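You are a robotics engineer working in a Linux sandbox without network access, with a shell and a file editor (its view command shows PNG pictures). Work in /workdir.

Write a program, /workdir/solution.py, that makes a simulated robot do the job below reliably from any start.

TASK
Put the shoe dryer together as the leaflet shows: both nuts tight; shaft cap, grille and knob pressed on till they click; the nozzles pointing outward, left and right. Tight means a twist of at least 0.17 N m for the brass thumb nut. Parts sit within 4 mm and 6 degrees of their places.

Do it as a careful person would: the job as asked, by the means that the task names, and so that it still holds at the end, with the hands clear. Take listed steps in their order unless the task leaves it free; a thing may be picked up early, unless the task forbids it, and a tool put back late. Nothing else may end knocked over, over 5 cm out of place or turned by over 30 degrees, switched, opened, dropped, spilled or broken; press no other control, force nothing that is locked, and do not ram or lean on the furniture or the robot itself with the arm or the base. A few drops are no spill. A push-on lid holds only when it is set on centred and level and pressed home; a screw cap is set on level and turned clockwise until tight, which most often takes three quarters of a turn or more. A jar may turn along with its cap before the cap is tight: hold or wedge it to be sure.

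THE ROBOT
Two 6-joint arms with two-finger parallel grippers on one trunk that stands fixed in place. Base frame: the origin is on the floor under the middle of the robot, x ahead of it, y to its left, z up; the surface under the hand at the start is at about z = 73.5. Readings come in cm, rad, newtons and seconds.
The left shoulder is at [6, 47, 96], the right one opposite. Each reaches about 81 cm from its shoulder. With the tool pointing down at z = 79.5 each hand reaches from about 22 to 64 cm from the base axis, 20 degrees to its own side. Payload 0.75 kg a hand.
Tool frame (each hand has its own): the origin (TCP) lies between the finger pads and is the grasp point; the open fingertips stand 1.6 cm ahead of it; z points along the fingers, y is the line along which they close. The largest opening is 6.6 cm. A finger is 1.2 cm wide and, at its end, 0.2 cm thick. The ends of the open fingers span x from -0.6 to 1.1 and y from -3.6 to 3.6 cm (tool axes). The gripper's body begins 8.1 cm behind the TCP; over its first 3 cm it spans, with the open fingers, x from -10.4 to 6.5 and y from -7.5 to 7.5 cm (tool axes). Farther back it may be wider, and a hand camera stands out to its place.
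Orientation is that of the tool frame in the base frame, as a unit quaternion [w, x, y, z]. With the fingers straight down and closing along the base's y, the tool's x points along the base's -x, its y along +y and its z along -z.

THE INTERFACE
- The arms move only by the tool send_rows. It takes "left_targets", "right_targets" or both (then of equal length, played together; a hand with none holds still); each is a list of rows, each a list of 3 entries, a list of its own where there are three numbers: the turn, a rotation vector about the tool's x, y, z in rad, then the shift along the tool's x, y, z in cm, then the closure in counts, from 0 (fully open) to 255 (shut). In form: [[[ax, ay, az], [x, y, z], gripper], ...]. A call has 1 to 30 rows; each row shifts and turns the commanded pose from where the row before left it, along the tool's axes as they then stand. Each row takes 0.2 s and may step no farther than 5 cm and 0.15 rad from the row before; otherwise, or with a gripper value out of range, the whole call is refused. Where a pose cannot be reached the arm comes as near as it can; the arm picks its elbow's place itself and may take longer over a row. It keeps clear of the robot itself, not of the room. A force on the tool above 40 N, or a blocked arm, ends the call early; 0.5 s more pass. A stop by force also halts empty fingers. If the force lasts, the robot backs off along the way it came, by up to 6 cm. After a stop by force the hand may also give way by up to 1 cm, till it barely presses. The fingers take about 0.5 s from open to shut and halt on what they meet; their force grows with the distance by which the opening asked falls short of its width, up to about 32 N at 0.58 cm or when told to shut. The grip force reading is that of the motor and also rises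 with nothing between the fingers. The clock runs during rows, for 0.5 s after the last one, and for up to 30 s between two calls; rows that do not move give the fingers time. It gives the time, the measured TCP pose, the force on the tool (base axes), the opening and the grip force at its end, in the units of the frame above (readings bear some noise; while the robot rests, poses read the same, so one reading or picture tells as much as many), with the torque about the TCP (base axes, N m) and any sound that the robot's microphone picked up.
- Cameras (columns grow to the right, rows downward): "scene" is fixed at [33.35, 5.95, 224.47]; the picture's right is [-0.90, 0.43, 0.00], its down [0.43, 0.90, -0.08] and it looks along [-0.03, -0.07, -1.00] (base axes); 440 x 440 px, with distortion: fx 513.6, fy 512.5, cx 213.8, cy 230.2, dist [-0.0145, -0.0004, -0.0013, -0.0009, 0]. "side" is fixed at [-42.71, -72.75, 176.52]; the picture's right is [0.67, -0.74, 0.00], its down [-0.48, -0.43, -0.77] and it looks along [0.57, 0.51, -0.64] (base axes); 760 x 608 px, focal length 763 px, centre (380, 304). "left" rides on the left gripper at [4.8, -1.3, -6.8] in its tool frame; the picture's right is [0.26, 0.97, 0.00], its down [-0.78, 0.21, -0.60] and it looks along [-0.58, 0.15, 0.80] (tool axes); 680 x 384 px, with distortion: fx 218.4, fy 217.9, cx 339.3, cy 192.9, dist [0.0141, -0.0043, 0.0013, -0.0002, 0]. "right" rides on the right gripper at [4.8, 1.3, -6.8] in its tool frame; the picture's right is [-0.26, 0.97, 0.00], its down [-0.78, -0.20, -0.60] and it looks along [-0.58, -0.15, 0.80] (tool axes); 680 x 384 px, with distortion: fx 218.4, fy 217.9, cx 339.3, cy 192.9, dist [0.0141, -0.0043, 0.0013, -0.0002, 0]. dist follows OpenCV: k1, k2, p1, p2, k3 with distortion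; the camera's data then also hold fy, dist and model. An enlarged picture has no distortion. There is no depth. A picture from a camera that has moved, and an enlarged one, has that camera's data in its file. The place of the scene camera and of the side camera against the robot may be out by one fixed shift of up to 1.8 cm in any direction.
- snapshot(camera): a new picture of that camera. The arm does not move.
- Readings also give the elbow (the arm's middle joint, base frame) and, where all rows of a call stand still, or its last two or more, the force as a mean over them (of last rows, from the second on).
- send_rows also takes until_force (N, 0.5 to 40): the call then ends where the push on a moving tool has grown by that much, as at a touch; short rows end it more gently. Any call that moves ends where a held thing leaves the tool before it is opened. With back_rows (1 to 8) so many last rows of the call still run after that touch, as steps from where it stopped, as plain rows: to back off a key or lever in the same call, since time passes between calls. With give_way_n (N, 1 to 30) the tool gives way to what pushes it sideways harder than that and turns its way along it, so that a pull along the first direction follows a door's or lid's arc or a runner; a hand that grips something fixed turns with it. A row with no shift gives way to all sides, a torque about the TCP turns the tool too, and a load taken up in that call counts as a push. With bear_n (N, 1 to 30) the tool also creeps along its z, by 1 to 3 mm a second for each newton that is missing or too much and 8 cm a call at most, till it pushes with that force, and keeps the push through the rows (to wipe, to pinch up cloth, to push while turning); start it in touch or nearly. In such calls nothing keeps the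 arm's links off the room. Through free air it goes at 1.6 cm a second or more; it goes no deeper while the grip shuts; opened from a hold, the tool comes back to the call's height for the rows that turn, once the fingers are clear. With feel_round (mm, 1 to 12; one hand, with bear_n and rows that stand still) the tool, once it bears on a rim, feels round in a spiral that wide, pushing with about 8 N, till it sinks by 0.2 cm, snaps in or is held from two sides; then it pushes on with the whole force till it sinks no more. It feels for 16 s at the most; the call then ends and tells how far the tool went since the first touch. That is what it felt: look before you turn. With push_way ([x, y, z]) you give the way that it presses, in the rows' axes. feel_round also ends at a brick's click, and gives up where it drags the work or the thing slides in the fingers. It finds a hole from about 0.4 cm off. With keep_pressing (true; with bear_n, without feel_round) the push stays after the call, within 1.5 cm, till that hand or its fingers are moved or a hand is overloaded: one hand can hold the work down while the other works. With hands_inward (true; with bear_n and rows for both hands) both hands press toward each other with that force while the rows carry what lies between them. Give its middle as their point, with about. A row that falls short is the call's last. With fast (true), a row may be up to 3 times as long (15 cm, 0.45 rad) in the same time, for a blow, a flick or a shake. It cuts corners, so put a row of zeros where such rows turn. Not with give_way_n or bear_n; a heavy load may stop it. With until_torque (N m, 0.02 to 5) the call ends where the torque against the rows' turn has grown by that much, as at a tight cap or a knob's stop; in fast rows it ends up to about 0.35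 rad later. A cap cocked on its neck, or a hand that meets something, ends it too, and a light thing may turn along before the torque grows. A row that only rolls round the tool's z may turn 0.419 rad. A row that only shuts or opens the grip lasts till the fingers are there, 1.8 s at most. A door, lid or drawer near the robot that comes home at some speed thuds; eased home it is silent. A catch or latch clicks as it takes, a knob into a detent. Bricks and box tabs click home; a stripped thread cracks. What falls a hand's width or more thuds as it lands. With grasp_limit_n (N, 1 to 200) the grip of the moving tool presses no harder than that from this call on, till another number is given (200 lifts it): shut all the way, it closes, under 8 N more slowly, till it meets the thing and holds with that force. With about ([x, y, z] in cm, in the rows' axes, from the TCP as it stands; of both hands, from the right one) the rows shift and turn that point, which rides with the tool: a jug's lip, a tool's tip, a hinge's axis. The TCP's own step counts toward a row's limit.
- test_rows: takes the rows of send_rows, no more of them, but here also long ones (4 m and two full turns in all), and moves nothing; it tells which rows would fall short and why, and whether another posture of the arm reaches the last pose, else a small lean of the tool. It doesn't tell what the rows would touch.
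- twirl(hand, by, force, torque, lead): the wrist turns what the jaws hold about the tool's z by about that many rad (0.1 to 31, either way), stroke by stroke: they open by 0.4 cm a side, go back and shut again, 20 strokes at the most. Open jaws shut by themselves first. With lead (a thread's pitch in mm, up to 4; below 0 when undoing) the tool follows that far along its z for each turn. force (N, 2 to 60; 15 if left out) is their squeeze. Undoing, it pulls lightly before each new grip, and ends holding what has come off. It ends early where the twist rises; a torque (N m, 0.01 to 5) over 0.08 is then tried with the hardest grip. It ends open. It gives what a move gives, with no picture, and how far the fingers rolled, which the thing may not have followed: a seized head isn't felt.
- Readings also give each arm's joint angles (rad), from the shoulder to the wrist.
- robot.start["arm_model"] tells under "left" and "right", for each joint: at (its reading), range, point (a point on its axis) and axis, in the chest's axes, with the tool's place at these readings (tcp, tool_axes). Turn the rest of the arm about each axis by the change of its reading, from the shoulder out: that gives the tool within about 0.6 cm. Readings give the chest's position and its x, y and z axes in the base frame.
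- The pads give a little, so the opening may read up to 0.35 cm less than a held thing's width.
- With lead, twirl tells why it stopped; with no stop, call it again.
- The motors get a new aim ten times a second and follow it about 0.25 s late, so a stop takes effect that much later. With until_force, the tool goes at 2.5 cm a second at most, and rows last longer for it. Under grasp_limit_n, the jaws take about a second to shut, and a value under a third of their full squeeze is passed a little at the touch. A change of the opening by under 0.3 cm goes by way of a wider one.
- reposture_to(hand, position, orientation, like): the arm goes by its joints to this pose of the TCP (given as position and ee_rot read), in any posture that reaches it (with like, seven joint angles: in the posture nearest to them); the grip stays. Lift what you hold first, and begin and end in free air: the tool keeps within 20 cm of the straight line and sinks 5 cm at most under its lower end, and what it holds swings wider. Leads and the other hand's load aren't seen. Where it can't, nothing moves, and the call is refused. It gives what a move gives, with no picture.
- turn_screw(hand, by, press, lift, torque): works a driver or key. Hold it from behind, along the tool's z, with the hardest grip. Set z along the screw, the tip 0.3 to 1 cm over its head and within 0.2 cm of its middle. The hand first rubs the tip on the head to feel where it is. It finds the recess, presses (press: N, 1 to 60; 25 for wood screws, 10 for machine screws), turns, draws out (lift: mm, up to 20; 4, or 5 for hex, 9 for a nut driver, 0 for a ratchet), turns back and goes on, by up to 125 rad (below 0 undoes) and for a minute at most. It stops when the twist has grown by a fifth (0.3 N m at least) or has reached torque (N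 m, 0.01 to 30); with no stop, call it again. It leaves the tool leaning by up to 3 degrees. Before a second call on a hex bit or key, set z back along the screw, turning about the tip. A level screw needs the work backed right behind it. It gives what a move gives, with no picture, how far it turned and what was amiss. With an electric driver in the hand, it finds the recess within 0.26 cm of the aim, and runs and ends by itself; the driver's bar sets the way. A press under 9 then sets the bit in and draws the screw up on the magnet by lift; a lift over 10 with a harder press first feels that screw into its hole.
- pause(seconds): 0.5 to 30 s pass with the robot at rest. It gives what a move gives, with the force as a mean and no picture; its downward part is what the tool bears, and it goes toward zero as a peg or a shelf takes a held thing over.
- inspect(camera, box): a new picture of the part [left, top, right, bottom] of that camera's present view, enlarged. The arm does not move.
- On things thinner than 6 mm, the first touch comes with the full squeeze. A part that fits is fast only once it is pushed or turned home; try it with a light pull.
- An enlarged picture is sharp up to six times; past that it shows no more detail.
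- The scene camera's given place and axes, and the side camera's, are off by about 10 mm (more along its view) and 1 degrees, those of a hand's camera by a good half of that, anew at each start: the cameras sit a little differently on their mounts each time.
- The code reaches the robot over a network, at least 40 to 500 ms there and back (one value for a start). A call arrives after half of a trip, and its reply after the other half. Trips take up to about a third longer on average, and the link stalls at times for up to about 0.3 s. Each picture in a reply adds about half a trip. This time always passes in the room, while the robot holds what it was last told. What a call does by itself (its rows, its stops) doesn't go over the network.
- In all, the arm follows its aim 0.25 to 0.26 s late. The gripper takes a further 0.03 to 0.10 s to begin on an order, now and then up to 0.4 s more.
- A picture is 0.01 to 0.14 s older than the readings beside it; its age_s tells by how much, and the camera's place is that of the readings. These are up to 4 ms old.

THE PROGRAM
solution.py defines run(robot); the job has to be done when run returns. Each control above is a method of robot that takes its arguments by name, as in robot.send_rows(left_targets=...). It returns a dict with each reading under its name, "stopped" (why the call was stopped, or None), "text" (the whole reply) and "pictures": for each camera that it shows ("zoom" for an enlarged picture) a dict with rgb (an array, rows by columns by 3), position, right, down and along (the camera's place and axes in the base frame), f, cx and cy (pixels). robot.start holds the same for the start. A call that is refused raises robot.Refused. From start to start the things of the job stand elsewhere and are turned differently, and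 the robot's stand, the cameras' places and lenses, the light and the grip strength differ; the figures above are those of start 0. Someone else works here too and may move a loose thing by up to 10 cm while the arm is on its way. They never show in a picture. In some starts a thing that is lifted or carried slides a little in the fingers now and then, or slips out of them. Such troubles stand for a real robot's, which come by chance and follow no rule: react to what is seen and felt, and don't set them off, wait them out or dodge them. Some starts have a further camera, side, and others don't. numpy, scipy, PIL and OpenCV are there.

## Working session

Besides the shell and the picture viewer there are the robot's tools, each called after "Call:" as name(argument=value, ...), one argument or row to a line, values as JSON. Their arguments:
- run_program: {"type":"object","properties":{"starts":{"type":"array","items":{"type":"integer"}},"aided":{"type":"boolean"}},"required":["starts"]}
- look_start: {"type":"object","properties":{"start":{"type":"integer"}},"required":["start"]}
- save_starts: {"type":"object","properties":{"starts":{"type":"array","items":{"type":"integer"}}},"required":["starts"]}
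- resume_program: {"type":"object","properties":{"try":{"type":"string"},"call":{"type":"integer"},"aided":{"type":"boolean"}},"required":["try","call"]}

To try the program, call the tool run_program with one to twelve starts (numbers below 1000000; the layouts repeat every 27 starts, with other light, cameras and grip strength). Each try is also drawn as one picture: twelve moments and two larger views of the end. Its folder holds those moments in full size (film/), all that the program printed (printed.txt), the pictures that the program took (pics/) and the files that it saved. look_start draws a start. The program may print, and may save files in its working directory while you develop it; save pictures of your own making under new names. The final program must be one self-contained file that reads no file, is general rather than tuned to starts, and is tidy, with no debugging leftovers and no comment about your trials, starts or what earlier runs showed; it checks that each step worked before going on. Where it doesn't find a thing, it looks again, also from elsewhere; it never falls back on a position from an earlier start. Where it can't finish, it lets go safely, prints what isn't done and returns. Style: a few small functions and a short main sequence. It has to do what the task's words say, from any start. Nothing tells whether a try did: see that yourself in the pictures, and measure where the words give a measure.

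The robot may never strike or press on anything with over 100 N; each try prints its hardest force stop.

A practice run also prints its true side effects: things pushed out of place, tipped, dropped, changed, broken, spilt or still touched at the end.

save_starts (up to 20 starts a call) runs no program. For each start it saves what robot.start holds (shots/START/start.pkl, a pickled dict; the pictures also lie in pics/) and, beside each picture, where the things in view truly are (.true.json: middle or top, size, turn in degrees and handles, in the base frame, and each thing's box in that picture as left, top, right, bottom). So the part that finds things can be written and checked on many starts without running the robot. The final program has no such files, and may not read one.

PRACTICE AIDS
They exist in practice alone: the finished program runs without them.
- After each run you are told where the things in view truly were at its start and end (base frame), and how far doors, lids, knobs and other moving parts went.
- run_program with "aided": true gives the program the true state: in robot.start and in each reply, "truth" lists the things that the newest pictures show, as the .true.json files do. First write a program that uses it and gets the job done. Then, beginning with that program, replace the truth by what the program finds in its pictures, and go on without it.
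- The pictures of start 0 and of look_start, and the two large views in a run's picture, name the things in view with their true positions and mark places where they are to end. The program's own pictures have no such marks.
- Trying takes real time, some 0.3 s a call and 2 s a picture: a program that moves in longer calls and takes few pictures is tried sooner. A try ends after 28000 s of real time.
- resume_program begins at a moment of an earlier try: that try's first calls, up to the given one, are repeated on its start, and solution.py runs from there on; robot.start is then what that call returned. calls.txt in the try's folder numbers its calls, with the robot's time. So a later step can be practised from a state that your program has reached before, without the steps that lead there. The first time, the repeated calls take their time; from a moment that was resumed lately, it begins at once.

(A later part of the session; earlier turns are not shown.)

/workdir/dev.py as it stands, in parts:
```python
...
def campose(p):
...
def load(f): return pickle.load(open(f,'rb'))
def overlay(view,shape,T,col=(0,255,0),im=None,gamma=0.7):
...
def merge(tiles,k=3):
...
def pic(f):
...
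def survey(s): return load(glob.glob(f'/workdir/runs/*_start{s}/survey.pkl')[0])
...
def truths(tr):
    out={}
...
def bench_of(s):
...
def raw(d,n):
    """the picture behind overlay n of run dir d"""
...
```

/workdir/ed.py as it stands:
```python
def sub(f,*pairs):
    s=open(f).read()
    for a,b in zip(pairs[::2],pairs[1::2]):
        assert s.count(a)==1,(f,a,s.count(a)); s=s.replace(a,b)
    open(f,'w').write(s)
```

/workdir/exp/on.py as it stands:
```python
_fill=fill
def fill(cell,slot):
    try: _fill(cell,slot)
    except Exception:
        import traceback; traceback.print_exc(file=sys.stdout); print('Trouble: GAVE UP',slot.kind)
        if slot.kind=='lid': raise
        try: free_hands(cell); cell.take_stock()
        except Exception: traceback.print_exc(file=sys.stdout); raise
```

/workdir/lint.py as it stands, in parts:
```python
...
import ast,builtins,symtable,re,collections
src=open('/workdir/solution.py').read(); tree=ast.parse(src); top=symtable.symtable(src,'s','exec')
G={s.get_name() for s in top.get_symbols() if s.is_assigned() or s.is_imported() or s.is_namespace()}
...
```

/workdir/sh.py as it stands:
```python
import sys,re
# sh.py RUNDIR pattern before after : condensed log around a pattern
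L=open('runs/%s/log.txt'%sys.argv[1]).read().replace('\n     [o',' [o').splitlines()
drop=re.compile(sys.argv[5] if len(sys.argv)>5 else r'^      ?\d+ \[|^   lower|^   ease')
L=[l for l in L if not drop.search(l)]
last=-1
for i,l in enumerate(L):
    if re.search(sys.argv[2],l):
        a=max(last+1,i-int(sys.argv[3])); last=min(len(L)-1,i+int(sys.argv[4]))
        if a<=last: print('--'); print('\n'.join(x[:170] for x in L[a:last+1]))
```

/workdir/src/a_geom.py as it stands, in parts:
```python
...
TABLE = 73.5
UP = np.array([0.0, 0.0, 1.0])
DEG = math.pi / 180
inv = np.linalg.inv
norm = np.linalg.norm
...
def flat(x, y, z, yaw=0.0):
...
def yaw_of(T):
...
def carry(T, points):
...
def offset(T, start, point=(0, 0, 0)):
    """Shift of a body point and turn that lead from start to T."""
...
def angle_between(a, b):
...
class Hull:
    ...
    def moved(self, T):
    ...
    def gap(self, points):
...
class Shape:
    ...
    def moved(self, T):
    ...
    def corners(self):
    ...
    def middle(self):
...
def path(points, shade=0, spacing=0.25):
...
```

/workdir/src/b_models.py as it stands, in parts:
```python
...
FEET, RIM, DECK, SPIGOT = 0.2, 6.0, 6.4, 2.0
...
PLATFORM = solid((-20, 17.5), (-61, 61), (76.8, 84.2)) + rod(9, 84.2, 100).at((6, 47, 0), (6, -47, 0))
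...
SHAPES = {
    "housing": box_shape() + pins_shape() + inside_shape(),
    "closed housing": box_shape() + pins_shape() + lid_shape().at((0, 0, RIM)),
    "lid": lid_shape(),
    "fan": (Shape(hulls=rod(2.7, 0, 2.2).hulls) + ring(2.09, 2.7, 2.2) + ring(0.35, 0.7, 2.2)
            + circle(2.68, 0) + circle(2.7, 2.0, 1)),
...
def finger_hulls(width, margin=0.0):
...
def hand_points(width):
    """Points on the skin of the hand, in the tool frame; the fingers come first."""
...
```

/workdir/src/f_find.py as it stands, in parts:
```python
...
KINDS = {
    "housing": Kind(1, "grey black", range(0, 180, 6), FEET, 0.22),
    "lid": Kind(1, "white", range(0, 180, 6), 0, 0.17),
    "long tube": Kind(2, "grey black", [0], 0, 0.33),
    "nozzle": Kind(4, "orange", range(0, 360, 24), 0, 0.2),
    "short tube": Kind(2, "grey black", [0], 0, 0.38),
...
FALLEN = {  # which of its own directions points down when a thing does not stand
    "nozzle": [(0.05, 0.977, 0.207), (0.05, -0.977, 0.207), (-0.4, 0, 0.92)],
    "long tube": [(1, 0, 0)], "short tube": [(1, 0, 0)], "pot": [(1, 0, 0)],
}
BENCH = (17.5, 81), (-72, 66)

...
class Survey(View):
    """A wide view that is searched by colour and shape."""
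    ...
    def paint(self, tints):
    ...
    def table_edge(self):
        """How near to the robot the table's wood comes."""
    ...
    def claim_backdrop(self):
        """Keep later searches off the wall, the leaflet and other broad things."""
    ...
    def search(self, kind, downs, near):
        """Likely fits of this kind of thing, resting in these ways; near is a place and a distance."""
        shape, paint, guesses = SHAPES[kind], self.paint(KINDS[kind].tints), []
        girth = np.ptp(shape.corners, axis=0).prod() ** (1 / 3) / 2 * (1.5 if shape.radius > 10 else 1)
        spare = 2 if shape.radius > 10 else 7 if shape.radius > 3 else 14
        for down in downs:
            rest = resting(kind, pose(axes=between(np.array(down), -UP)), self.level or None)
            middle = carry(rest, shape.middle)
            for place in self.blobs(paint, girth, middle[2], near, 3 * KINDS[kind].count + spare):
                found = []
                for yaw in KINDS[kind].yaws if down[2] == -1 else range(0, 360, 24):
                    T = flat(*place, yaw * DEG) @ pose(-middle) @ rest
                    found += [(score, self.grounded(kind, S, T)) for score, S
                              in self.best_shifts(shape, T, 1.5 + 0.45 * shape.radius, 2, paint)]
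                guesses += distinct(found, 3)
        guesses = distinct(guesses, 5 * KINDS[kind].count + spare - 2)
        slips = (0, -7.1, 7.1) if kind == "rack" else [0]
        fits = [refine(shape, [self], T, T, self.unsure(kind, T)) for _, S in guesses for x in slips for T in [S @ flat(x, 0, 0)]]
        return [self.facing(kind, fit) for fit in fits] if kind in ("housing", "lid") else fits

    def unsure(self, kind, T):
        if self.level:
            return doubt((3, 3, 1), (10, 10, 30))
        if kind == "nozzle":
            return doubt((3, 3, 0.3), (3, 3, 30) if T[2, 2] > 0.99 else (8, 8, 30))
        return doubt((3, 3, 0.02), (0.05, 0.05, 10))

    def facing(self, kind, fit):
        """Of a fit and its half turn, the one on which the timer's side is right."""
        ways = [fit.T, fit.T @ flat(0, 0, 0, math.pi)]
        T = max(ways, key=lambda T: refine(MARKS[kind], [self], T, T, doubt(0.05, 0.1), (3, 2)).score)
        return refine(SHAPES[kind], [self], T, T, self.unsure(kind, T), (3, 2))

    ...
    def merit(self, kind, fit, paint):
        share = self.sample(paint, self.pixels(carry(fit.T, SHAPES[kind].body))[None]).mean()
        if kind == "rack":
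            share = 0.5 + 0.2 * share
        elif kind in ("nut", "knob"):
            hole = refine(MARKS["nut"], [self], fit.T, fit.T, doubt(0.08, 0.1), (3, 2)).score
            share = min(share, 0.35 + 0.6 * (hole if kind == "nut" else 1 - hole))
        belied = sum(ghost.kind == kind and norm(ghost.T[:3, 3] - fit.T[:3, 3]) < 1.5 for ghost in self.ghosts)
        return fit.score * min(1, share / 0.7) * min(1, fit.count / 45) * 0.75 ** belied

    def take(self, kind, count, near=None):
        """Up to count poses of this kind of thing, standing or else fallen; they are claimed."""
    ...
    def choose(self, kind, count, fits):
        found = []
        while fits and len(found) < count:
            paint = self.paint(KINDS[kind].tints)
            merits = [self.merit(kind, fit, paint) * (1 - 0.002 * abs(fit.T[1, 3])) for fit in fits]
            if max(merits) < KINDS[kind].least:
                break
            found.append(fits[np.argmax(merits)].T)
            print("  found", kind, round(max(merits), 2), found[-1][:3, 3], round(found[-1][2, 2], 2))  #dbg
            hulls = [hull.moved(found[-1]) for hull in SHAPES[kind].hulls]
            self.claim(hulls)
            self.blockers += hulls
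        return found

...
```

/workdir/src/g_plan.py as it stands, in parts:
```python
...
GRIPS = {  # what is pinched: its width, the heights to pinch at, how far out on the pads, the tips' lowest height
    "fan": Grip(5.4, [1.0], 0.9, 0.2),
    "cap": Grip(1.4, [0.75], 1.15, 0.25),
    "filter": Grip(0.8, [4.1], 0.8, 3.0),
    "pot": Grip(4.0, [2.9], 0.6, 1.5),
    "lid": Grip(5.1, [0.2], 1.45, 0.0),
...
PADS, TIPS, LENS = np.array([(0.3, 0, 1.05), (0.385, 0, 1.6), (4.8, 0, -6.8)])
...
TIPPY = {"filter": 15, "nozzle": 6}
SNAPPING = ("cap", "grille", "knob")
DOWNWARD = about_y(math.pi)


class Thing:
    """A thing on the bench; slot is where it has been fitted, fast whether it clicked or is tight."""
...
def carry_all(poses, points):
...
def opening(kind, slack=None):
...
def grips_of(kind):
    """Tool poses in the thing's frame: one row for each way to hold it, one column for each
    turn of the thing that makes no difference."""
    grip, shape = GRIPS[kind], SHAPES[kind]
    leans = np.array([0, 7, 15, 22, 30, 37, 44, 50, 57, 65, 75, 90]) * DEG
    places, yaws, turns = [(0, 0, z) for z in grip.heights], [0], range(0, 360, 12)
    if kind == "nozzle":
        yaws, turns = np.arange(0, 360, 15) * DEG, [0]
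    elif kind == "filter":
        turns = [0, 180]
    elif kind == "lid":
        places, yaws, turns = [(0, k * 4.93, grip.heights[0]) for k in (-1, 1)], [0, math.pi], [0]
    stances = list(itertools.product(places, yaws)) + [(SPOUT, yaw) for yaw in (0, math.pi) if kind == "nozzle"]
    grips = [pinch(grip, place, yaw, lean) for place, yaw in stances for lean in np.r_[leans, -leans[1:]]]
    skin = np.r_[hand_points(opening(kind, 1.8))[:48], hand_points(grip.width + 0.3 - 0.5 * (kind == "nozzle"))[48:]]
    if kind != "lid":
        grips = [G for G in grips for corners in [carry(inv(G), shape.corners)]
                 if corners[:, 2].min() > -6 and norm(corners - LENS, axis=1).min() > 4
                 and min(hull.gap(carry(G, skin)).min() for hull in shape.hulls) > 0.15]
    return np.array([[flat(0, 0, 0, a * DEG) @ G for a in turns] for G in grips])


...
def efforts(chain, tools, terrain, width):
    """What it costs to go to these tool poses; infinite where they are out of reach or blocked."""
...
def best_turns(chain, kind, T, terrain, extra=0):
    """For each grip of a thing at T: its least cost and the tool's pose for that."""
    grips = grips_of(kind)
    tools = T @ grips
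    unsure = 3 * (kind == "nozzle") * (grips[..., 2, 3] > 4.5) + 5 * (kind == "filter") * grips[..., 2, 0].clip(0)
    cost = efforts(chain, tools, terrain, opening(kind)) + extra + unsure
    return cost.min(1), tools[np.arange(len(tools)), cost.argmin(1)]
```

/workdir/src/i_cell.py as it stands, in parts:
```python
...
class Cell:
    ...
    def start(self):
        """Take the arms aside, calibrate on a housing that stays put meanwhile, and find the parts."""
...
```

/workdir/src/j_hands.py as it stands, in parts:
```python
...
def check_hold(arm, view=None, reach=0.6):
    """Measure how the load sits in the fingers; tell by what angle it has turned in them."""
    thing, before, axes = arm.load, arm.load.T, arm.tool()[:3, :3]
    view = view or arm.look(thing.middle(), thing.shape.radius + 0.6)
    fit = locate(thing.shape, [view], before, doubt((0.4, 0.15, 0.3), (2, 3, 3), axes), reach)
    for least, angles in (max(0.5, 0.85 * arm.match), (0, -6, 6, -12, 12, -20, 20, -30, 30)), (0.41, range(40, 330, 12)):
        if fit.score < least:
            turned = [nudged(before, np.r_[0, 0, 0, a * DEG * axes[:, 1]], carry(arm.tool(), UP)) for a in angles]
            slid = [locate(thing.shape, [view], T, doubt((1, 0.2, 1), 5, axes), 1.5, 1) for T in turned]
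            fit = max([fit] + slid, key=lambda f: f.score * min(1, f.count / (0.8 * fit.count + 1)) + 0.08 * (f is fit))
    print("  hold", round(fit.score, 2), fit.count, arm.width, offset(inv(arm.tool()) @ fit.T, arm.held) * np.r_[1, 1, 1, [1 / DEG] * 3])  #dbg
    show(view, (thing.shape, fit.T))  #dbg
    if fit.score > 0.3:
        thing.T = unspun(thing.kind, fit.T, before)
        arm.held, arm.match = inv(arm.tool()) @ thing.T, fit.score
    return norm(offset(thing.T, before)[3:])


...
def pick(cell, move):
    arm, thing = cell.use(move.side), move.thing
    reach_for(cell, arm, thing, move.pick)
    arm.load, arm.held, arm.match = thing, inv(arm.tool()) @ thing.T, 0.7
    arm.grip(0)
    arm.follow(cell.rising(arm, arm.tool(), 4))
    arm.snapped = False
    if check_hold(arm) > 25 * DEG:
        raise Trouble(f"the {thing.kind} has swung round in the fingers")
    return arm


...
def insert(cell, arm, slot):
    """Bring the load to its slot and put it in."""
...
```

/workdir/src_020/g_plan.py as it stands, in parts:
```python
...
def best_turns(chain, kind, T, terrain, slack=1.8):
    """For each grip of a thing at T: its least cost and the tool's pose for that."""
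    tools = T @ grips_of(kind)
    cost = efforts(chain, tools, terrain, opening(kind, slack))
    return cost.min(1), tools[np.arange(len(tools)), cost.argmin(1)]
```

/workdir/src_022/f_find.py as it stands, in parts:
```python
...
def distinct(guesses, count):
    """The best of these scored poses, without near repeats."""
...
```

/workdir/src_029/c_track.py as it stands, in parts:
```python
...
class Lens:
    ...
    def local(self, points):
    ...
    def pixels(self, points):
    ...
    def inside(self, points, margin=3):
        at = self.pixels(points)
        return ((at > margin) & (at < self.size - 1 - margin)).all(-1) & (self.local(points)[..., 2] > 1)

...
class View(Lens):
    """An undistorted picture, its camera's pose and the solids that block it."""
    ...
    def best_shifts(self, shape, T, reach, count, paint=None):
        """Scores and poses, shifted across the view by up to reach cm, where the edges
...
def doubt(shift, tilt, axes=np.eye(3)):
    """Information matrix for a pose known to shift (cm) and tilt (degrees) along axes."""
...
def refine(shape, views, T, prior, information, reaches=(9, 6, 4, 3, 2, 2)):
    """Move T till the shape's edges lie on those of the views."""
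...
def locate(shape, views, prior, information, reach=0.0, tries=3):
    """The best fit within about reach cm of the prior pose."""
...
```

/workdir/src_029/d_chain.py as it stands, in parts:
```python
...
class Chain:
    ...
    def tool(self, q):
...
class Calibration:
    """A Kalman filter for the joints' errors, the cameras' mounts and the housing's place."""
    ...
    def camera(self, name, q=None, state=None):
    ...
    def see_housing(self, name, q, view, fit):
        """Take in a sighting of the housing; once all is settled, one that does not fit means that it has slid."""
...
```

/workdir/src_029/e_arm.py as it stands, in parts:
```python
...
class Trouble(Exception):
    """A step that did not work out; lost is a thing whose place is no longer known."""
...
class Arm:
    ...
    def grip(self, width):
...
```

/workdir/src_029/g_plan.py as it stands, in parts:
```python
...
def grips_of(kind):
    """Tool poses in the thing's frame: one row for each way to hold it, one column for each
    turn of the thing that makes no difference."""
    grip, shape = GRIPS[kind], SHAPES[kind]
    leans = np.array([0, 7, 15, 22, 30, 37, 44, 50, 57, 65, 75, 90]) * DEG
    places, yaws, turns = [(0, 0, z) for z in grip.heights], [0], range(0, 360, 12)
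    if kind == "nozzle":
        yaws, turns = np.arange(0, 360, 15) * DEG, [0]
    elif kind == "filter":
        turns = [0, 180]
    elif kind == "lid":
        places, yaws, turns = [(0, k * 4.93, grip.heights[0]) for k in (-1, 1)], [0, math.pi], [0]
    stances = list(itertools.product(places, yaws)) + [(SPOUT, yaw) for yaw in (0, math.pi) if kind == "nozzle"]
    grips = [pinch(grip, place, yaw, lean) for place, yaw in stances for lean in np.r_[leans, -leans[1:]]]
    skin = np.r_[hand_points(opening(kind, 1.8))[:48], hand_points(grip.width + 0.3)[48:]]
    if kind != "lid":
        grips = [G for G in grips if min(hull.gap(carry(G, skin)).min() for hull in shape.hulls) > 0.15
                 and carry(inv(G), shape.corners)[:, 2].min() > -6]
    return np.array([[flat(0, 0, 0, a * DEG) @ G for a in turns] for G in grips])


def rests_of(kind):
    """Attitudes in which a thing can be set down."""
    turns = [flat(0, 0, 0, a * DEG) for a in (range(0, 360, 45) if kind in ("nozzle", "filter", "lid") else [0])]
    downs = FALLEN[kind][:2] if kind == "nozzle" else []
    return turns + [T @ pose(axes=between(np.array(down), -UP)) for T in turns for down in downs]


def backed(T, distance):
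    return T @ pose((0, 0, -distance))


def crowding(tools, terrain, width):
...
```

```bash
cd /workdir && cat > /tmp/e2.py <<'E'
import sys; sys.path.insert(0,'/workdir')
from ed import sub
sub('src/g_plan.py','''hand_points(grip.width + 0.3 - 0.5 * (kind == "nozzle"))[48:]]
    if kind != "lid":
        grips = [G for G in grips for corners in [carry(inv(G), shape.corners)]
                 if corners[:, 2].min() > -6 and norm(corners - LENS, axis=1).min() > 4
                 and min(hull.gap(carry(G, skin)).min() for hull in shape.hulls) > 0.15]
    return np.array([[flat(0, 0, 0, a * DEG) @ G for a in turns] for G in grips])
''','''hand_points(grip.width + 0.3)[48:]]
    if kind != "lid":
        grips = [G for G in grips if min(hull.gap(carry(G, skin)).min() for hull in shape.hulls) > 0.15
                 and carry(inv(G), shape.corners)[:, 2].min() > -6]
    return np.array([[flat(0, 0, 0, a * DEG) @ G for a in turns] for G in grips])


@functools.cache
def drawbacks(kind):
    """A cost for grips that hold less surely, or that spoil the hand camera's view."""
    grips, shape = grips_of(kind), SHAPES[kind]
    if kind != "nozzle":
        return 5 * (kind == "filter") * grips[..., 2, 0].clip(0)
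    to_lens = norm(carry_all(inv(grips), shape.corners) - LENS, axis=-1).min(-1)
    fingers = carry_all(grips, hand_points(GRIPS[kind].width)[48:])
    to_fingers = np.min([hull.gap(fingers).min(-1) for hull in shape.hulls], 0)
    return 3 * (grips[..., 2, 3] > 4.5) + (4.2 - to_lens).clip(0, 2) + 1.0 * (to_fingers < 0.22)
''','''    grips = grips_of(kind)
    tools = T @ grips
    unsure = 3 * (kind == "nozzle") * (grips[..., 2, 3] > 4.5) + 5 * (kind == "filter") * grips[..., 2, 0].clip(0)
    cost = efforts(chain, tools, terrain, opening(kind)) + extra + unsure
''','''    tools = T @ grips_of(kind)
    cost = efforts(chain, tools, terrain, opening(kind)) + extra + drawbacks(kind)
''')
sub('src/c_track.py','(self.local(points)[..., 2] > 1)','(self.local(points)[..., 2] > 2)')
E
python /tmp/e2.py && python build.py exp/common.py exp/on.py exp/full.py && python lint.py
cat > t31.py <<'E'
from dev import *
# offline test of the wide hold search on the swung nozzle
d='runs/029_start46'; f=raw(d,235); p=pic(f); st=load(d+'/over0.pkl')['start']
st0=load('shots/19/start.pkl'); cal=Calibration(st0)
cam=campose(p); tool=cam@inv(cal.mounts['right']); print(f,tool[:3,3])
show=lambda *a:None
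class A: pass
best=[]
G=grips_of('nozzle')[:,0]; ln=np.degrees(np.arccos(-G[:,2,2].clip(-1,1))); pad=np.array([carry(g,(0.38,0,0.7)) for g in G])
cands=[g for g,l,q in zip(G,ln,pad) if abs(l-57)<1 and abs(q[2]-2.5)<.2 and (tool@inv(g))[2,2]>.95]
for g in cands:
    T=tool@inv(g); yaw=yaw_of(T)/DEG
    arm=A(); arm.load=Thing('nozzle',T); arm.tool=lambda:tool; arm.match=.7; arm.width=3.3; arm.held=inv(g)
    V=View(p,cam,[h.moved(tool) for h in finger_hulls(3.65,.1)]); t=time.time()
    a=check_hold(arm,V); print(round(yaw),round(a/DEG),round(time.time()-t,1))
    best.append(overlay(V,arm.load.shape,arm.load.T))
cv2.imwrite('v/a.png',np.vstack([np.hstack([cv2.resize(b,(400,226)) for b in (best+[best[0]*0]*4)[i:i+4]]) for i in range(0,len(best),4)]))
E
rm -f v/a.png; python t31.py
```

```text
2452 lines
unused START
unused brief
unused restore
runs/029_start46/pics/1094_zoom.png [ 38.1  -25.59  80.77]
  hold 0.48 125 3.3 [-0.15  0.85 -2.37  6.66 65.94  4.48]Traceback (most recent call last):
  File "/workdir/t31.py", line 15, in <module>
    a=check_hold(arm,V); print(round(yaw),round(a/DEG),round(time.time()-t,1))
  File "/workdir/src/j_hands.py", line 48, in check_hold
    show(view, (thing.shape, fit.T))  #dbg
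    ^^^^
NameError: name 'show' is not defined
```

View /workdir/v/a.png

```text
The path /workdir/v/a.png does not exist. Please provide a valid path.
```

```bash
cd /workdir && echo "def show(*a): pass" >> dev.py && sed -i '/^show=lambda/d' t31.py && rm -f v/a.png; python t31.py
```

```text
runs/029_start46/pics/1094_zoom.png [ 38.1  -25.59  80.77]
  hold 0.48 125 3.3 [-0.15  0.85 -2.37  6.66 65.94  4.48]
147 66 2.3
  hold 0.5 122 3.3 [-0.18  0.9  -2.29  5.33 67.18  7.07]
132 68 2.3
  hold 0.48 151 3.3 [-0.16  0.86 -2.35  3.26 66.09  5.17]
117 66 2.2
  hold 0.46 148 3.3 [-0.19  0.86 -2.27  4.   67.37  5.24]
102 68 2.3
  hold 0.36 90 3.3 [ -0.53   0.78   0.41  -0.35 -14.33   4.04]
87 15 2.1
  hold 0.41 64 3.3 [  -4.9     0.55    1.59   -4.46 -105.89   -3.02]
-18 106 2.3
  hold 0.35 87 3.3 [-0.32  0.36  0.04 -1.67 -1.95 -1.87]
-33 3 2.2
  hold 0.48 60 3.3 [  -4.65    0.52    1.2    -3.85 -116.66   -3.85]
-48 117 2.4
  hold 0.48 130 3.3 [-0.19  0.89 -2.28  3.22 67.34  6.89]
-153 68 2.2
  hold 0.47 131 3.3 [-0.17  0.86 -2.33  4.49 66.44  4.97]
-168 67 2.3
  hold 0.55 123 3.3 [-0.15  0.89 -2.1   4.84 63.26  7.25]
177 64 2.3
  hold 0.48 125 3.3 [-0.15  0.85 -2.36  6.51 65.97  4.75]
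162 66 2.3
```

View /workdir/v/a.png

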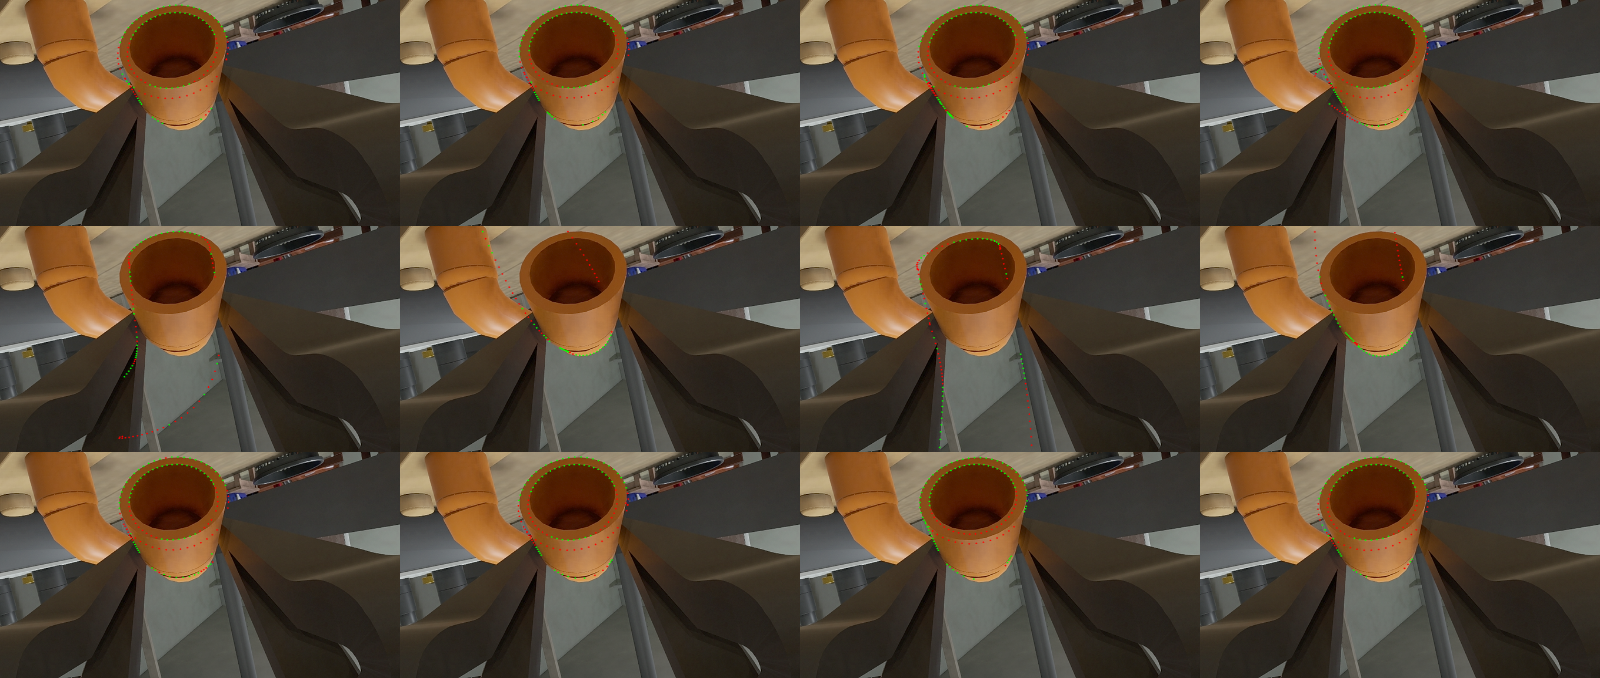

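```bash
cd /workdir && cat > /tmp/e3.py <<'E'
import sys; sys.path.insert(0,'/workdir')
from ed import sub
sub('src/j_hands.py','''    for least, angles in (max(0.5, 0.85 * arm.match), (0, -6, 6, -12, 12, -20, 20, -30, 30)), (0.41, range(40, 330, 12)):
''','''    slips, swings = (0, -6, 6, -12, 12, -20, 20, -30, 30), range(40, 330, 12) if thing.kind in TOP_HEAVY else ()
    for least, angles in (max(0.5, 0.85 * arm.match), slips), (0.41, swings):
''','''    return norm(offset(thing.T, before)[3:])
''','''    angle = norm(offset(thing.T, before)[3:])
    if angle > 22 * DEG:
        raise Trouble(f"the {thing.kind} has swung round in the fingers")
    return angle
''','''    if check_hold(arm) > 25 * DEG:
        raise Trouble(f"the {thing.kind} has swung round in the fingers")
''','''    check_hold(arm)
''')
sub('src/g_plan.py','SNAPPING = ("cap", "grille", "knob")\n','SNAPPING = ("cap", "grille", "knob")\nTOP_HEAVY = ("nozzle", "long tube", "short tube")\n')
E
python /tmp/e3.py && python build.py exp/common.py exp/on.py exp/full.py && python lint.py
(time python t18.py $(seq 0 2 26)) > /tmp/a0.txt 2>&1 & (time python t18.py $(seq 1 2 26)) > /tmp/a1.txt 2>&1; wait; cat /tmp/a0.txt /tmp/a1.txt | cut -c1-200
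```

```text
2456 lines
unused START
unused brief
unused restore
0 22 ['nut 0.83', 'nut 0.76', 'knob 0.67', 'rack 0.42'] []
BAD [('nozzle', [46.5, -11.9], 'tilt')] 
   found housing 0.47 [43.86  5.47 73.7 ] 1.0
  found housing 0.62 [44.   6.5 73.7] 1.0
  found lid 0.61 [55.51 38.61 73.5 ] 1.0
  found long tube 0.65 [ 30.29 -24.83  73.5 ] 1.0
  found long tube 0.57 [ 66.78 -11.23  73.5 ] 1.0
  found nozzle 0.7 [ 53.06 -15.13  73.43] 1.0
  found nozzle 0.63 [ 50.46 -40.91  73.42] 1.0
  found nozzle 0.57 [ 52.96 -24.34  73.41] 1.0
  found nozzle 0.27 [ 45.31 -10.94  78.98] -0.9
  found short tube 0.64 [ 35.93 -16.09  73.5 ] 1.0
  found short tube 0.62 [ 60.61 -19.3   73.5 ] 1.0
  found filter 0.63 [32.19 33.28 74.1 ] 1.0
  found filter 0.58 [34.46 37.06 74.1 ] 1.0
  found pot 0.51 [29.52 -0.22 73.5 ] 1.0
  found pot 0.44 [23.05 18.33 73.5 ] 1.0
  found fan 0.84 [57.96  1.84 73.5 ] 1.0
  found grille 0.79 [27.27 -9.89 73.5 ] 1.0
  found nut 0.78 [40.54 31.62 73.5 ] 1.0
  found nut 0.78 [25.02 12.62 73.5 ] 1.0
  found knob 0.78 [23.05 -0.46 73.5 ] 1.0
  found cap 0.8 [32.89 24.03 73.5 ] 1.0
  found rack 0.55 [ 43.53 -23.38  73.5 ] 1.0

2 22 ['nut 0.78', 'nut 0.78', 'knob 0.78', 'rack 0.55'] []
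4 22 ['nut 0.83', 'nut 0.75', 'knob 0.69', 'rack 0.55'] []
6 22 ['nut 0.74', 'nut 0.71', 'knob 0.57', 'rack 0.52'] []
8 22 ['nut 0.76', 'nut 0.65', 'knob 0.63', 'rack 0.47'] []
10 22 ['nut 0.78', 'nut 0.75', 'knob 0.69', 'rack 0.51'] []
12 22 ['nut 0.82', 'nut 0.68', 'knob 0.67', 'rack 0.41'] []
BAD [('nozzle', [65.5, -39.6], 'tilt')] 
   found housing 0.54 [ 48.27 -10.16  73.69] 1.0
  found housing 0.62 [48.01 -9.9  73.7 ] 1.0
  found lid 0.59 [54.58 19.98 73.49] 1.0
  found long tube 0.6 [ 66.23 -26.22  73.5 ] 1.0
  found long tube 0.55 [ 72.82 -43.68  73.5 ] 1.0
  found nozzle 0.67 [ 39.43 -33.9   73.42] 1.0
  found nozzle 0.64 [ 44.34 -44.64  73.45] 1.0
  found nozzle 0.63 [ 34.3  -42.54  73.45] 1.0
  found nozzle 0.44 [ 65.46 -35.52  76.07] -0.22
  found short tube 0.59 [ 58.87 -31.07  73.5 ] 1.0
  found short tube 0.57 [ 29.43 -33.7   73.5 ] 1.0
  found filter 0.59 [40.4  21.99 74.1 ] 1.0
  found filter 0.56 [41.78 26.16 74.1 ] 1.0
  found pot 0.64 [60.95 -9.87 73.5 ] 1.0
  found pot 0.44 [31.91  8.23 73.5 ] 1.0
  found fan 0.84 [32.75 -5.62 73.5 ] 1.0
  found grille 0.73 [ 32.19 -24.35  73.5 ] 1.0
  found nut 0.8 [ 32.34 -17.3   73.5 ] 1.0
  found nut 0.72 [ 62.87 -18.08  73.5 ] 1.0
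  found knob 0.46 [ 65.26 -34.91  73.5 ] 1.0
  found cap 0.79 [32.27 24.02 73.5 ] 1.0
  found rack 0.51 [ 51.49 -42.12  73.5 ] 1.0

14 22 ['nut 0.8', 'nut 0.72', 'knob 0.46', 'rack 0.51'] []
16 22 ['nut 0.77', 'nut 0.75', 'knob 0.58', 'rack 0.52'] []
18 22 ['nut 0.84', 'nut 0.78', 'knob 0.66', 'rack 0.43'] []
20 22 ['nut 0.79', 'nut 0.74', 'knob 0.65', 'rack 0.46'] []
BAD [('filter', [34.1, 29.5], np.float64(4.3)), ('long tube', [52.2, -62.0], np.float64(5.0))] 
   found housing 0.33 [49.12 -5.26 73.7 ] 1.0
  found housing 0.53 [46.2 -8.3 73.7] 1.0
  found lid 0.62 [51.   18.28 73.5 ] 1.0
  found long tube 0.56 [ 54.41 -28.42  73.5 ] 1.0
  found long tube 0.45 [ 52.31 -60.07  75.2 ] 0.0
  found nozzle 0.59 [ 35.48 -31.28  73.46] 1.0
  found nozzle 0.58 [ 34.22 -45.75  73.37] 1.0
  found nozzle 0.53 [ 49.11 -37.8   73.48] 1.0
  found nozzle 0.46 [ 30.45 -53.56  73.51] 1.0
  found short tube 0.63 [ 33.82 -23.12  73.5 ] 1.0
  found short tube 0.58 [ 52.98 -44.53  73.5 ] 1.0
  found filter 0.58 [34.28 25.19 74.1 ] 1.0
  found pot 0.57 [35.52  7.23 73.5 ] 1.0
  found pot 0.57 [31.56 14.99 73.5 ] 1.0
  found fan 0.82 [26.52  0.04 73.5 ] 1.0
  found grille 0.59 [ 24.61 -28.91  73.5 ] 1.0
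  found nut 0.68 [22.66 15.11 73.5 ] 1.0
  found nut 0.63 [ 26.08 -46.45  73.5 ] 1.0
  found knob 0.46 [ 62.42 -33.12  73.5 ] 1.0
  found cap 0.64 [25.45  8.5  73.5 ] 1.0
  found rack 0.51 [ 43.35 -43.55  73.5 ] 1.0

22 20 ['nut 0.68', 'nut 0.63', 'knob 0.46', 'rack 0.51'] ['filter']
24 22 ['nut 0.82', 'nut 0.75', 'knob 0.61', 'rack 0.46'] []
26 22 ['nut 0.73', 'nut 0.68', 'knob 0.66', 'rack 0.53'] []

real	5m48.628s
user	5m36.413s
sys	0m3.470s
1 22 ['nut 0.8', 'nut 0.74', 'knob 0.63', 'rack 0.52'] []
3 22 ['nut 0.79', 'nut 0.77', 'knob 0.66', 'rack 0.47'] []
5 22 ['nut 0.83', 'nut 0.7', 'knob 0.7', 'rack 0.44'] []
BAD [('long tube', [27.4, -26.9], np.float64(9.6)), ('short tube', [58.5, 0.4], np.float64(27.0))] 
   found housing 0.56 [39.62  0.32 73.71] 1.0
  found housing 0.65 [42.49  1.   73.7 ] 1.0
  found lid 0.54 [49.58 36.22 73.49] 1.0
  found long tube 0.6 [ 36.54 -23.91  73.5 ] 1.0
  found long tube 0.59 [58.49  0.54 73.5 ] 1.0
  found nozzle 0.72 [ 71.38 -17.03  73.48] 1.0
  found nozzle 0.7 [ 58.71 -17.47  73.43] 1.0
  found nozzle 0.62 [ 65.52 -37.77  73.59] 1.0
  found nozzle 0.58 [ 43.37 -35.13  73.43] 1.0
  found short tube 0.57 [ 25.91 -28.7   73.5 ] 1.0
  found short tube 0.52 [ 68.78 -24.55  73.5 ] 1.0
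  found filter 0.54 [34.36 39.06 74.1 ] 1.0
  found filter 0.5 [33.47 43.36 74.1 ] 1.0
  found pot 0.62 [27.22 26.42 73.5 ] 1.0
  found pot 0.52 [33.81 31.57 73.5 ] 1.0
  found fan 0.8 [35.33 23.05 73.5 ] 1.0
  found grille 0.6 [ 50.49 -46.38  73.5 ] 1.0
  found nut 0.86 [57.66  6.55 73.5 ] 1.0
  found nut 0.73 [ 54.99 -30.23  73.5 ] 1.0
  found knob 0.64 [ 32.33 -34.06  73.5 ] 1.0
  found cap 0.75 [ 49.22 -21.21  73.5 ] 1.0
  found rack 0.48 [ 43.69 -28.44  73.5 ] 1.0

7 22 ['nut 0.86', 'nut 0.73', 'knob 0.64', 'rack 0.48'] []
9 22 ['nut 0.79', 'nut 0.74', 'knob 0.63', 'rack 0.5'] []
11 22 ['nut 0.8', 'nut 0.77', 'knob 0.72', 'rack 0.5'] []
13 22 ['nut 0.81', 'nut 0.81', 'knob 0.72', 'rack 0.52'] []
15 22 ['nut 0.72', 'nut 0.64', 'knob 0.69', 'rack 0.46'] []
17 22 ['nut 0.74', 'nut 0.73', 'knob 0.53', 'rack 0.49'] []
19 22 ['nut 0.76', 'nut 0.72', 'knob 0.75', 'rack 0.5'] []
21 22 ['nut 0.85', 'nut 0.78', 'knob 0.65', 'rack 0.49'] []
23 22 ['nut 0.7', 'nut 0.64', 'knob 0.74', 'rack 0.45'] []
25 22 ['nut 0.77', 'nut 0.75', 'knob 0.7', 'rack 0.48'] []

real	5m28.533s
user	5m17.337s
sys	0m2.894s
```

```bash
cd /workdir && cat > t32.py <<'E'
from dev import *
ims=[]
for s,c,r in [(7,(58.5,0.4),9),(7,(28,-27),9),(22,(52,-58),14),(14,(65,-37),9),(2,(46,-11),9),(13,None,9)]:
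    d=survey(s); m=merge(d['tiles']); tr=truths(d['truth']); B=bench_of(s)
    V=Survey(m,campose(m),PLATFORM.hulls); H=[T for k,T,t in tr if k=='housing'][0]; H[2,3]=TABLE+FEET
    f=locate(SHAPES['housing'],[V],H,doubt([5,5,.01],[.01,.01,3]),6); V=View(m,H@inv(f.T)@V.camera)
    for k,T,t in tr:
        if k=='nozzle' and t.get('tilt',0)>5: print(s,t['centre'],t.get('tilt'),t['foot_top_z']); c=c or t['centre'][:2]
    im=None
    for t in B.things:
        if norm(t.middle()[:2]-c)<r+3: im=overlay(V,t.shape,t.T,im=im)
    u,v=V.pixels(np.array([*c,77.])).astype(int); h=int(r*V.f/V.local(np.array([*c,77.]))[2]); P_=300
    crop=lambda a: cv2.resize(np.pad(a,((P_,P_),(P_,P_),(0,0)))[v-h+P_:v+h+P_,u-h+P_:u+h+P_],(300,300),interpolation=cv2.INTER_CUBIC)
    ims.append(np.vstack([crop(V.rgb[:,:,::-1]),crop(im)]))
cv2.imwrite('v/a.png',np.hstack(ims))
E
rm -f v/a.png; python t32.py 2>&1 | grep -v found
```

```text
14 [65.5, -39.6, 75.4] 118 [71.9, 79.0]
2 [46.5, -11.9, 77.9] 17 [73.4, 82.4]
13 [57.4, -15.9, 75.0] 102 [72.6, 77.5]
13 [35.5, -35.3, 75.8] 155 [71.0, 80.6]
```

View /workdir/v/a.png

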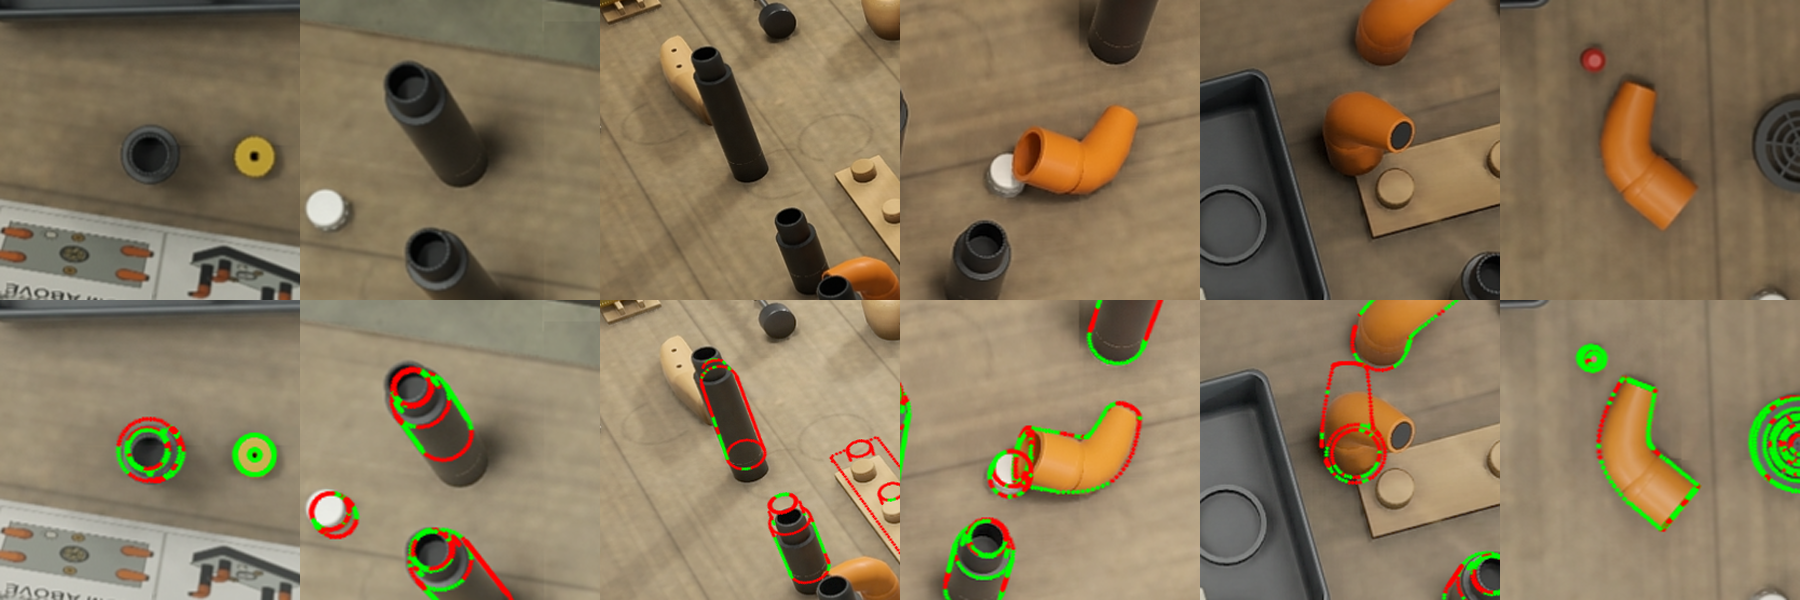

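```bash
cd /workdir && grep -c "^MOVE" runs/0[12]*/log.txt | awk -F: '$2>3' | tr '\n' ' '; echo; grep -n "not in the fingers\|thud\|not where it was" runs/0[12]*/log.txt | cut -c1-140; cat > t33.py <<'E'
from dev import *
import io,contextlib
def view_of(s):
    d=survey(s); m=merge(d['tiles']); tr=truths(d['truth']); cal=Calibration(d['start'])
    V=Survey(m,campose(m),PLATFORM.hulls)
    with contextlib.redirect_stdout(io.StringIO()):
        H=[T for k,T,t in tr if k=='housing'][0]; fix=H@inv(V.take('housing',1)[0]); H[2,3]=TABLE+FEET
        cal.mounts['scene']=campose(m); cal.state[-3:]=*H[:2,3],yaw_of(H); cal.cover[-3:,-3:]=np.diag([.01,.01,1e-5])
        V=View(m,campose(m)); T=inv(fix)@H; cal.see_housing('scene',None,V,refine(SHAPES['housing'],[V],T,T,doubt(1,1)))
        V=Survey(m,cal.camera('scene'),PLATFORM.hulls); V.edge=V.table_edge(); V.take('housing',1); V.take('lid',1); V.claim_backdrop()
    return V,tr
if __name__=='__main__':
  for s in map(int,sys.argv[1:]):
    V,tr=view_of(s); print(s,[(k[:5],T[:2,3]) for k,T,t in tr if 'tube' in k])
    for kind in ('long tube','short tube'):
        p=V.paint(KINDS[kind].tints); fs=V.search(kind,[-UP],None)
        for m,f in sorted([(V.merit(kind,f,p),f) for f in fs],key=lambda x:-x[0])[:9]: print('  ',kind,round(m,2),round(f.score,2),f.count,f.T[:2,3])
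E
python t33.py 7 22
```

```text
runs/013_start19/log.txt:4 runs/017_start19/log.txt:5 runs/018_start19/log.txt:7 runs/020_start0/log.txt:4 runs/020_start19/log.txt:15 runs/020_start7/log.txt:19 runs/020_start9/log.txt:23 runs/022_start27/log.txt:30 runs/022_start31/log.txt:7 runs/022_start35/log.txt:26 runs/022_start46/log.txt:9 runs/022_start47/log.txt:24 runs/022_start53/log.txt:20 runs/029_start28/log.txt:25 runs/029_start31/log.txt:21 runs/029_start46/log.txt:24 runs/029_start47/log.txt:22 
runs/017_start19/log.txt:226:    raise Trouble(f"the {thing.kind} is not where it was")
runs/017_start19/log.txt:227:<run_path>.Trouble: the pot is not where it was
runs/020_start0/log.txt:125:Trouble: the lid is not in the fingers
runs/020_start0/log.txt:132:    raise Trouble(f"the {thing.kind} is not in the fingers")
runs/020_start0/log.txt:133:<run_path>.Trouble: the lid is not in the fingers
runs/020_start19/log.txt:684:    TEXT 547 heard: thud, thud
runs/020_start7/log.txt:289:Trouble: the grille is not where it was
runs/020_start7/log.txt:1068:Trouble: the short tube is not where it was
runs/020_start9/log.txt:53:Trouble: the nut is not in the fingers
runs/020_start9/log.txt:184:Trouble: the nut is not in the fingers
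runs/020_start9/log.txt:296:Trouble: the nut is not in the fingers
runs/020_start9/log.txt:319:Trouble: the nut is not where it was
runs/020_start9/log.txt:346:    TEXT 307 heard: thud
runs/020_start9/log.txt:347:    TEXT 308 heard: thud, thud, thud, thud
runs/020_start9/log.txt:348:Trouble: the nut is not in the fingers
runs/022_start27/log.txt:307:Trouble: the pot is not where it was
runs/022_start27/log.txt:332:Trouble: the pot is not where it was
runs/022_start27/log.txt:434:Trouble: the pot is not where it was
runs/022_start27/log.txt:458:Trouble: the pot is not where it was
runs/022_start27/log.txt:482:Trouble: the pot is not where it was
runs/022_start27/log.txt:522:Trouble: the pot is not in the fingers
runs/022_start27/log.txt:593:Trouble: the housing is not where it was
runs/022_start27/log.txt:1029:Trouble: the knob is not where it was
runs/022_start27/log.txt:1047:Trouble: the knob is not where it was
runs/022_start31/log.txt:119:Trouble: the short tube is not where it was
runs/022_start31/log.txt:420:Trouble: the filter is not where it was
runs/022_start46/log.txt:467:Trouble: the housing is not where it was
runs/022_start46/log.txt:501:Trouble: the filter is not where it was
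runs/022_start46/log.txt:836:Trouble: the filter is not where it was
runs/022_start47/log.txt:389:Trouble: the filter is not where it was
runs/029_start28/log.txt:374:Trouble: the pot is not where it was
runs/029_start31/log.txt:65:Trouble: the fan is not where it was
runs/029_start46/log.txt:1224:    TEXT 1093 heard: thud
7 [('long ', array([ 36.4, -23.9])), ('long ', array([ 27.4, -26.9])), ('short', array([ 68.6, -24.7])), ('short', array([58.5,  0.4]))]
   long tube 0.63 0.63 289 [ 36.54 -23.91]
   long tube 0.62 0.62 288 [ 27.66 -26.91]
   long tube 0.59 0.59 291 [58.49  0.54]
   long tube 0.29 0.29 293 [ 68.28 -22.98]
   long tube 0.19 0.19 152 [51.73 62.76]
   long tube 0.16 0.17 287 [ 50.91 -45.1 ]
   long tube 0.15 0.18 288 [ 50.77 -41.93]
   long tube 0.11 0.12 286 [ 24.38 -30.09]
   long tube 0.1 0.12 258 [52.05 60.09]
   short tube 0.6 0.6 228 [ 25.91 -28.7 ]
   short tube 0.58 0.58 229 [ 35.33 -25.48]
   short tube 0.55 0.55 233 [ 68.78 -24.55]
   short tube 0.42 0.42 236 [58.95  0.22]
   short tube 0.28 0.28 226 [53.74 61.89]
   short tube 0.26 0.26 228 [ 50.41 -44.78]
   short tube 0.24 0.24 226 [52.09 61.89]
   short tube 0.09 0.09 221 [ 18.58 -11.32]
   short tube 0.07 0.07 198 [ 18.57 -36.88]
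22 [('long ', array([ 52.2, -62. ])), ('long ', array([ 54.5, -28.3])), ('short', array([ 53.2, -44.3])), ('short', array([ 33.9, -23.2]))]
   long tube 0.6 0.6 286 [ 54.41 -28.42]
   long tube 0.34 0.34 286 [ 54.73 -26.05]
   long tube 0.34 0.34 286 [ 54.73 -26.05]
   long tube 0.32 0.4 225 [ 36.26 -17.86]
   long tube 0.29 0.3 284 [ 33.82 -23.13]
   long tube 0.29 0.3 287 [ 53.93 -37.63]
   long tube 0.16 0.19 257 [ 35.44 -20.17]
   long tube 0.16 0.16 287 [ 53.65 -39.57]
   long tube 0.12 0.18 286 [21.66  8.85]
   short tube 0.66 0.66 226 [ 33.82 -23.12]
   short tube 0.59 0.59 227 [ 52.98 -44.53]
   short tube 0.53 0.53 226 [ 53.38 -34.53]
   short tube 0.39 0.39 226 [ 53.84 -31.79]
   short tube 0.38 0.38 227 [ 51.94 -62.24]
   short tube 0.37 0.37 226 [ 54.03 -30.64]
   short tube 0.34 0.34 227 [ 51.54 -64.86]
   short tube 0.33 0.33 209 [ 34.79 -21.04]
   short tube 0.3 0.3 227 [ 53.36 -41.8 ]
```

```bash
cd /workdir && cat > /tmp/e4.py <<'E'
import sys; sys.path.insert(0,'/workdir')
from ed import sub
sub('src/f_find.py','''        spare = 2 if shape.radius > 10 else 7 if shape.radius > 3 else 14
''','''        spare = 2 if shape.radius > 10 else 7 if shape.radius > 3 else 14
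        reach, propped = 1.5 + (0.8 if "tube" in kind else 0.45) * shape.radius, downs is ANY_WAY
''','near, 3 * KINDS[kind].count + spare):','near, 4 if propped else 3 * KINDS[kind].count + spare):',
'self.best_shifts(shape, T, 1.5 + 0.45 * shape.radius, 2, paint)','self.best_shifts(shape, T, reach, 2, paint)',
'guesses = distinct(guesses, 5 * KINDS[kind].count + spare - 2)','guesses = distinct(guesses, 60 if propped else 5 * KINDS[kind].count + spare - 2)',
'''        if kind == "nozzle":
            return self.choose(kind, count, self.search(kind, [-UP] + FALLEN[kind], near))
        found = self.choose(kind, count, self.search(kind, [-UP], near))
        if len(found) < count and kind in FALLEN:
            found += self.choose(kind, count - len(found), self.search(kind, FALLEN[kind], near))
        return found

    def choose(self, kind, count, fits):
''','''        fits = self.search(kind, [-UP] + FALLEN["nozzle"] * (kind == "nozzle"), near)
        found = self.choose(kind, count, fits, 0.47 if kind == "nozzle" else KINDS[kind].least)
        if len(found) < count and kind in FALLEN:
            fits += self.search(kind, ANY_WAY if kind == "nozzle" else FALLEN[kind], near)
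            found += self.choose(kind, count - len(found), fits, KINDS[kind].least)
        return found

    def choose(self, kind, count, fits, least):
''','if max(merits) < KINDS[kind].least:','if max(merits) < least:',
'''        belied = sum(''','''        elif kind == "long tube":
            share *= np.interp(angle_between(self.eye - fit.T[:3, 3], fit.T[:3, 2]), (0.05, 0.16), (0.58, 1))
        belied = sum(''',
'BENCH = (17.5, 81), (-72, 66)','''ANY_WAY = [(math.sin(a) * math.cos(b), math.sin(a) * math.sin(b), -math.cos(a))
           for a, count in ((0.3, 6), (1.2, 10), (1.65, 12), (2.1, 10), (2.6, 6)) for b in np.arange(count) * 2 * math.pi / count]
BENCH = (17.5, 81), (-72, 66)''')
E
python /tmp/e4.py
(time python t18.py 2 22 13 1 ) > /tmp/a0.txt 2>&1 & (time python t18.py 7 14 9 16) > /tmp/a1.txt 2>&1; wait; cat /tmp/a0.txt /tmp/a1.txt | grep -v "found [^nls]"| cut -c1-200
```

```text
2 22 ['nut 0.78', 'nut 0.78', 'knob 0.78', 'rack 0.54'] []
BAD [('filter', [34.1, 29.5], np.float64(4.3)), ('long tube', [52.2, -62.0], np.float64(5.0)), ('nozzle', [31.8, -54.8], 'tilt')] 
  found lid 0.62 [51.   18.28 73.5 ] 1.0
  found long tube 0.56 [ 54.41 -28.44  73.5 ] 1.0
  found long tube 0.45 [ 52.31 -60.07  75.2 ] 0.0
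  found nozzle 0.59 [ 35.48 -31.28  73.46] 1.0
  found nozzle 0.58 [ 34.22 -45.75  73.37] 1.0
  found nozzle 0.54 [ 49.11 -37.8   73.48] 1.0
  found nozzle 0.54 [ 31.57 -50.08  75.51] 0.36
  found short tube 0.63 [ 33.82 -23.12  73.5 ] 1.0
  found short tube 0.58 [ 52.98 -44.53  73.5 ] 1.0
  found nut 0.68 [22.66 15.11 73.5 ] 1.0
  found nut 0.63 [ 26.08 -46.45  73.5 ] 1.0

22 20 ['nut 0.68', 'nut 0.63', 'knob 0.46', 'rack 0.51'] ['filter']
13 22 ['nut 0.81', 'nut 0.81', 'knob 0.72', 'rack 0.52'] []
1 22 ['nut 0.8', 'nut 0.74', 'knob 0.63', 'rack 0.52'] []

real	3m5.484s
user	2m58.608s
sys	0m1.608s
7 22 ['nut 0.86', 'nut 0.73', 'knob 0.64', 'rack 0.48'] []
14 22 ['nut 0.8', 'nut 0.72', 'knob 0.45', 'rack 0.51'] []
9 22 ['nut 0.79', 'nut 0.74', 'knob 0.63', 'rack 0.5'] []
16 22 ['nut 0.77', 'nut 0.75', 'knob 0.58', 'rack 0.52'] []

real	2m7.073s
user	2m1.538s
sys	0m1.594s
```

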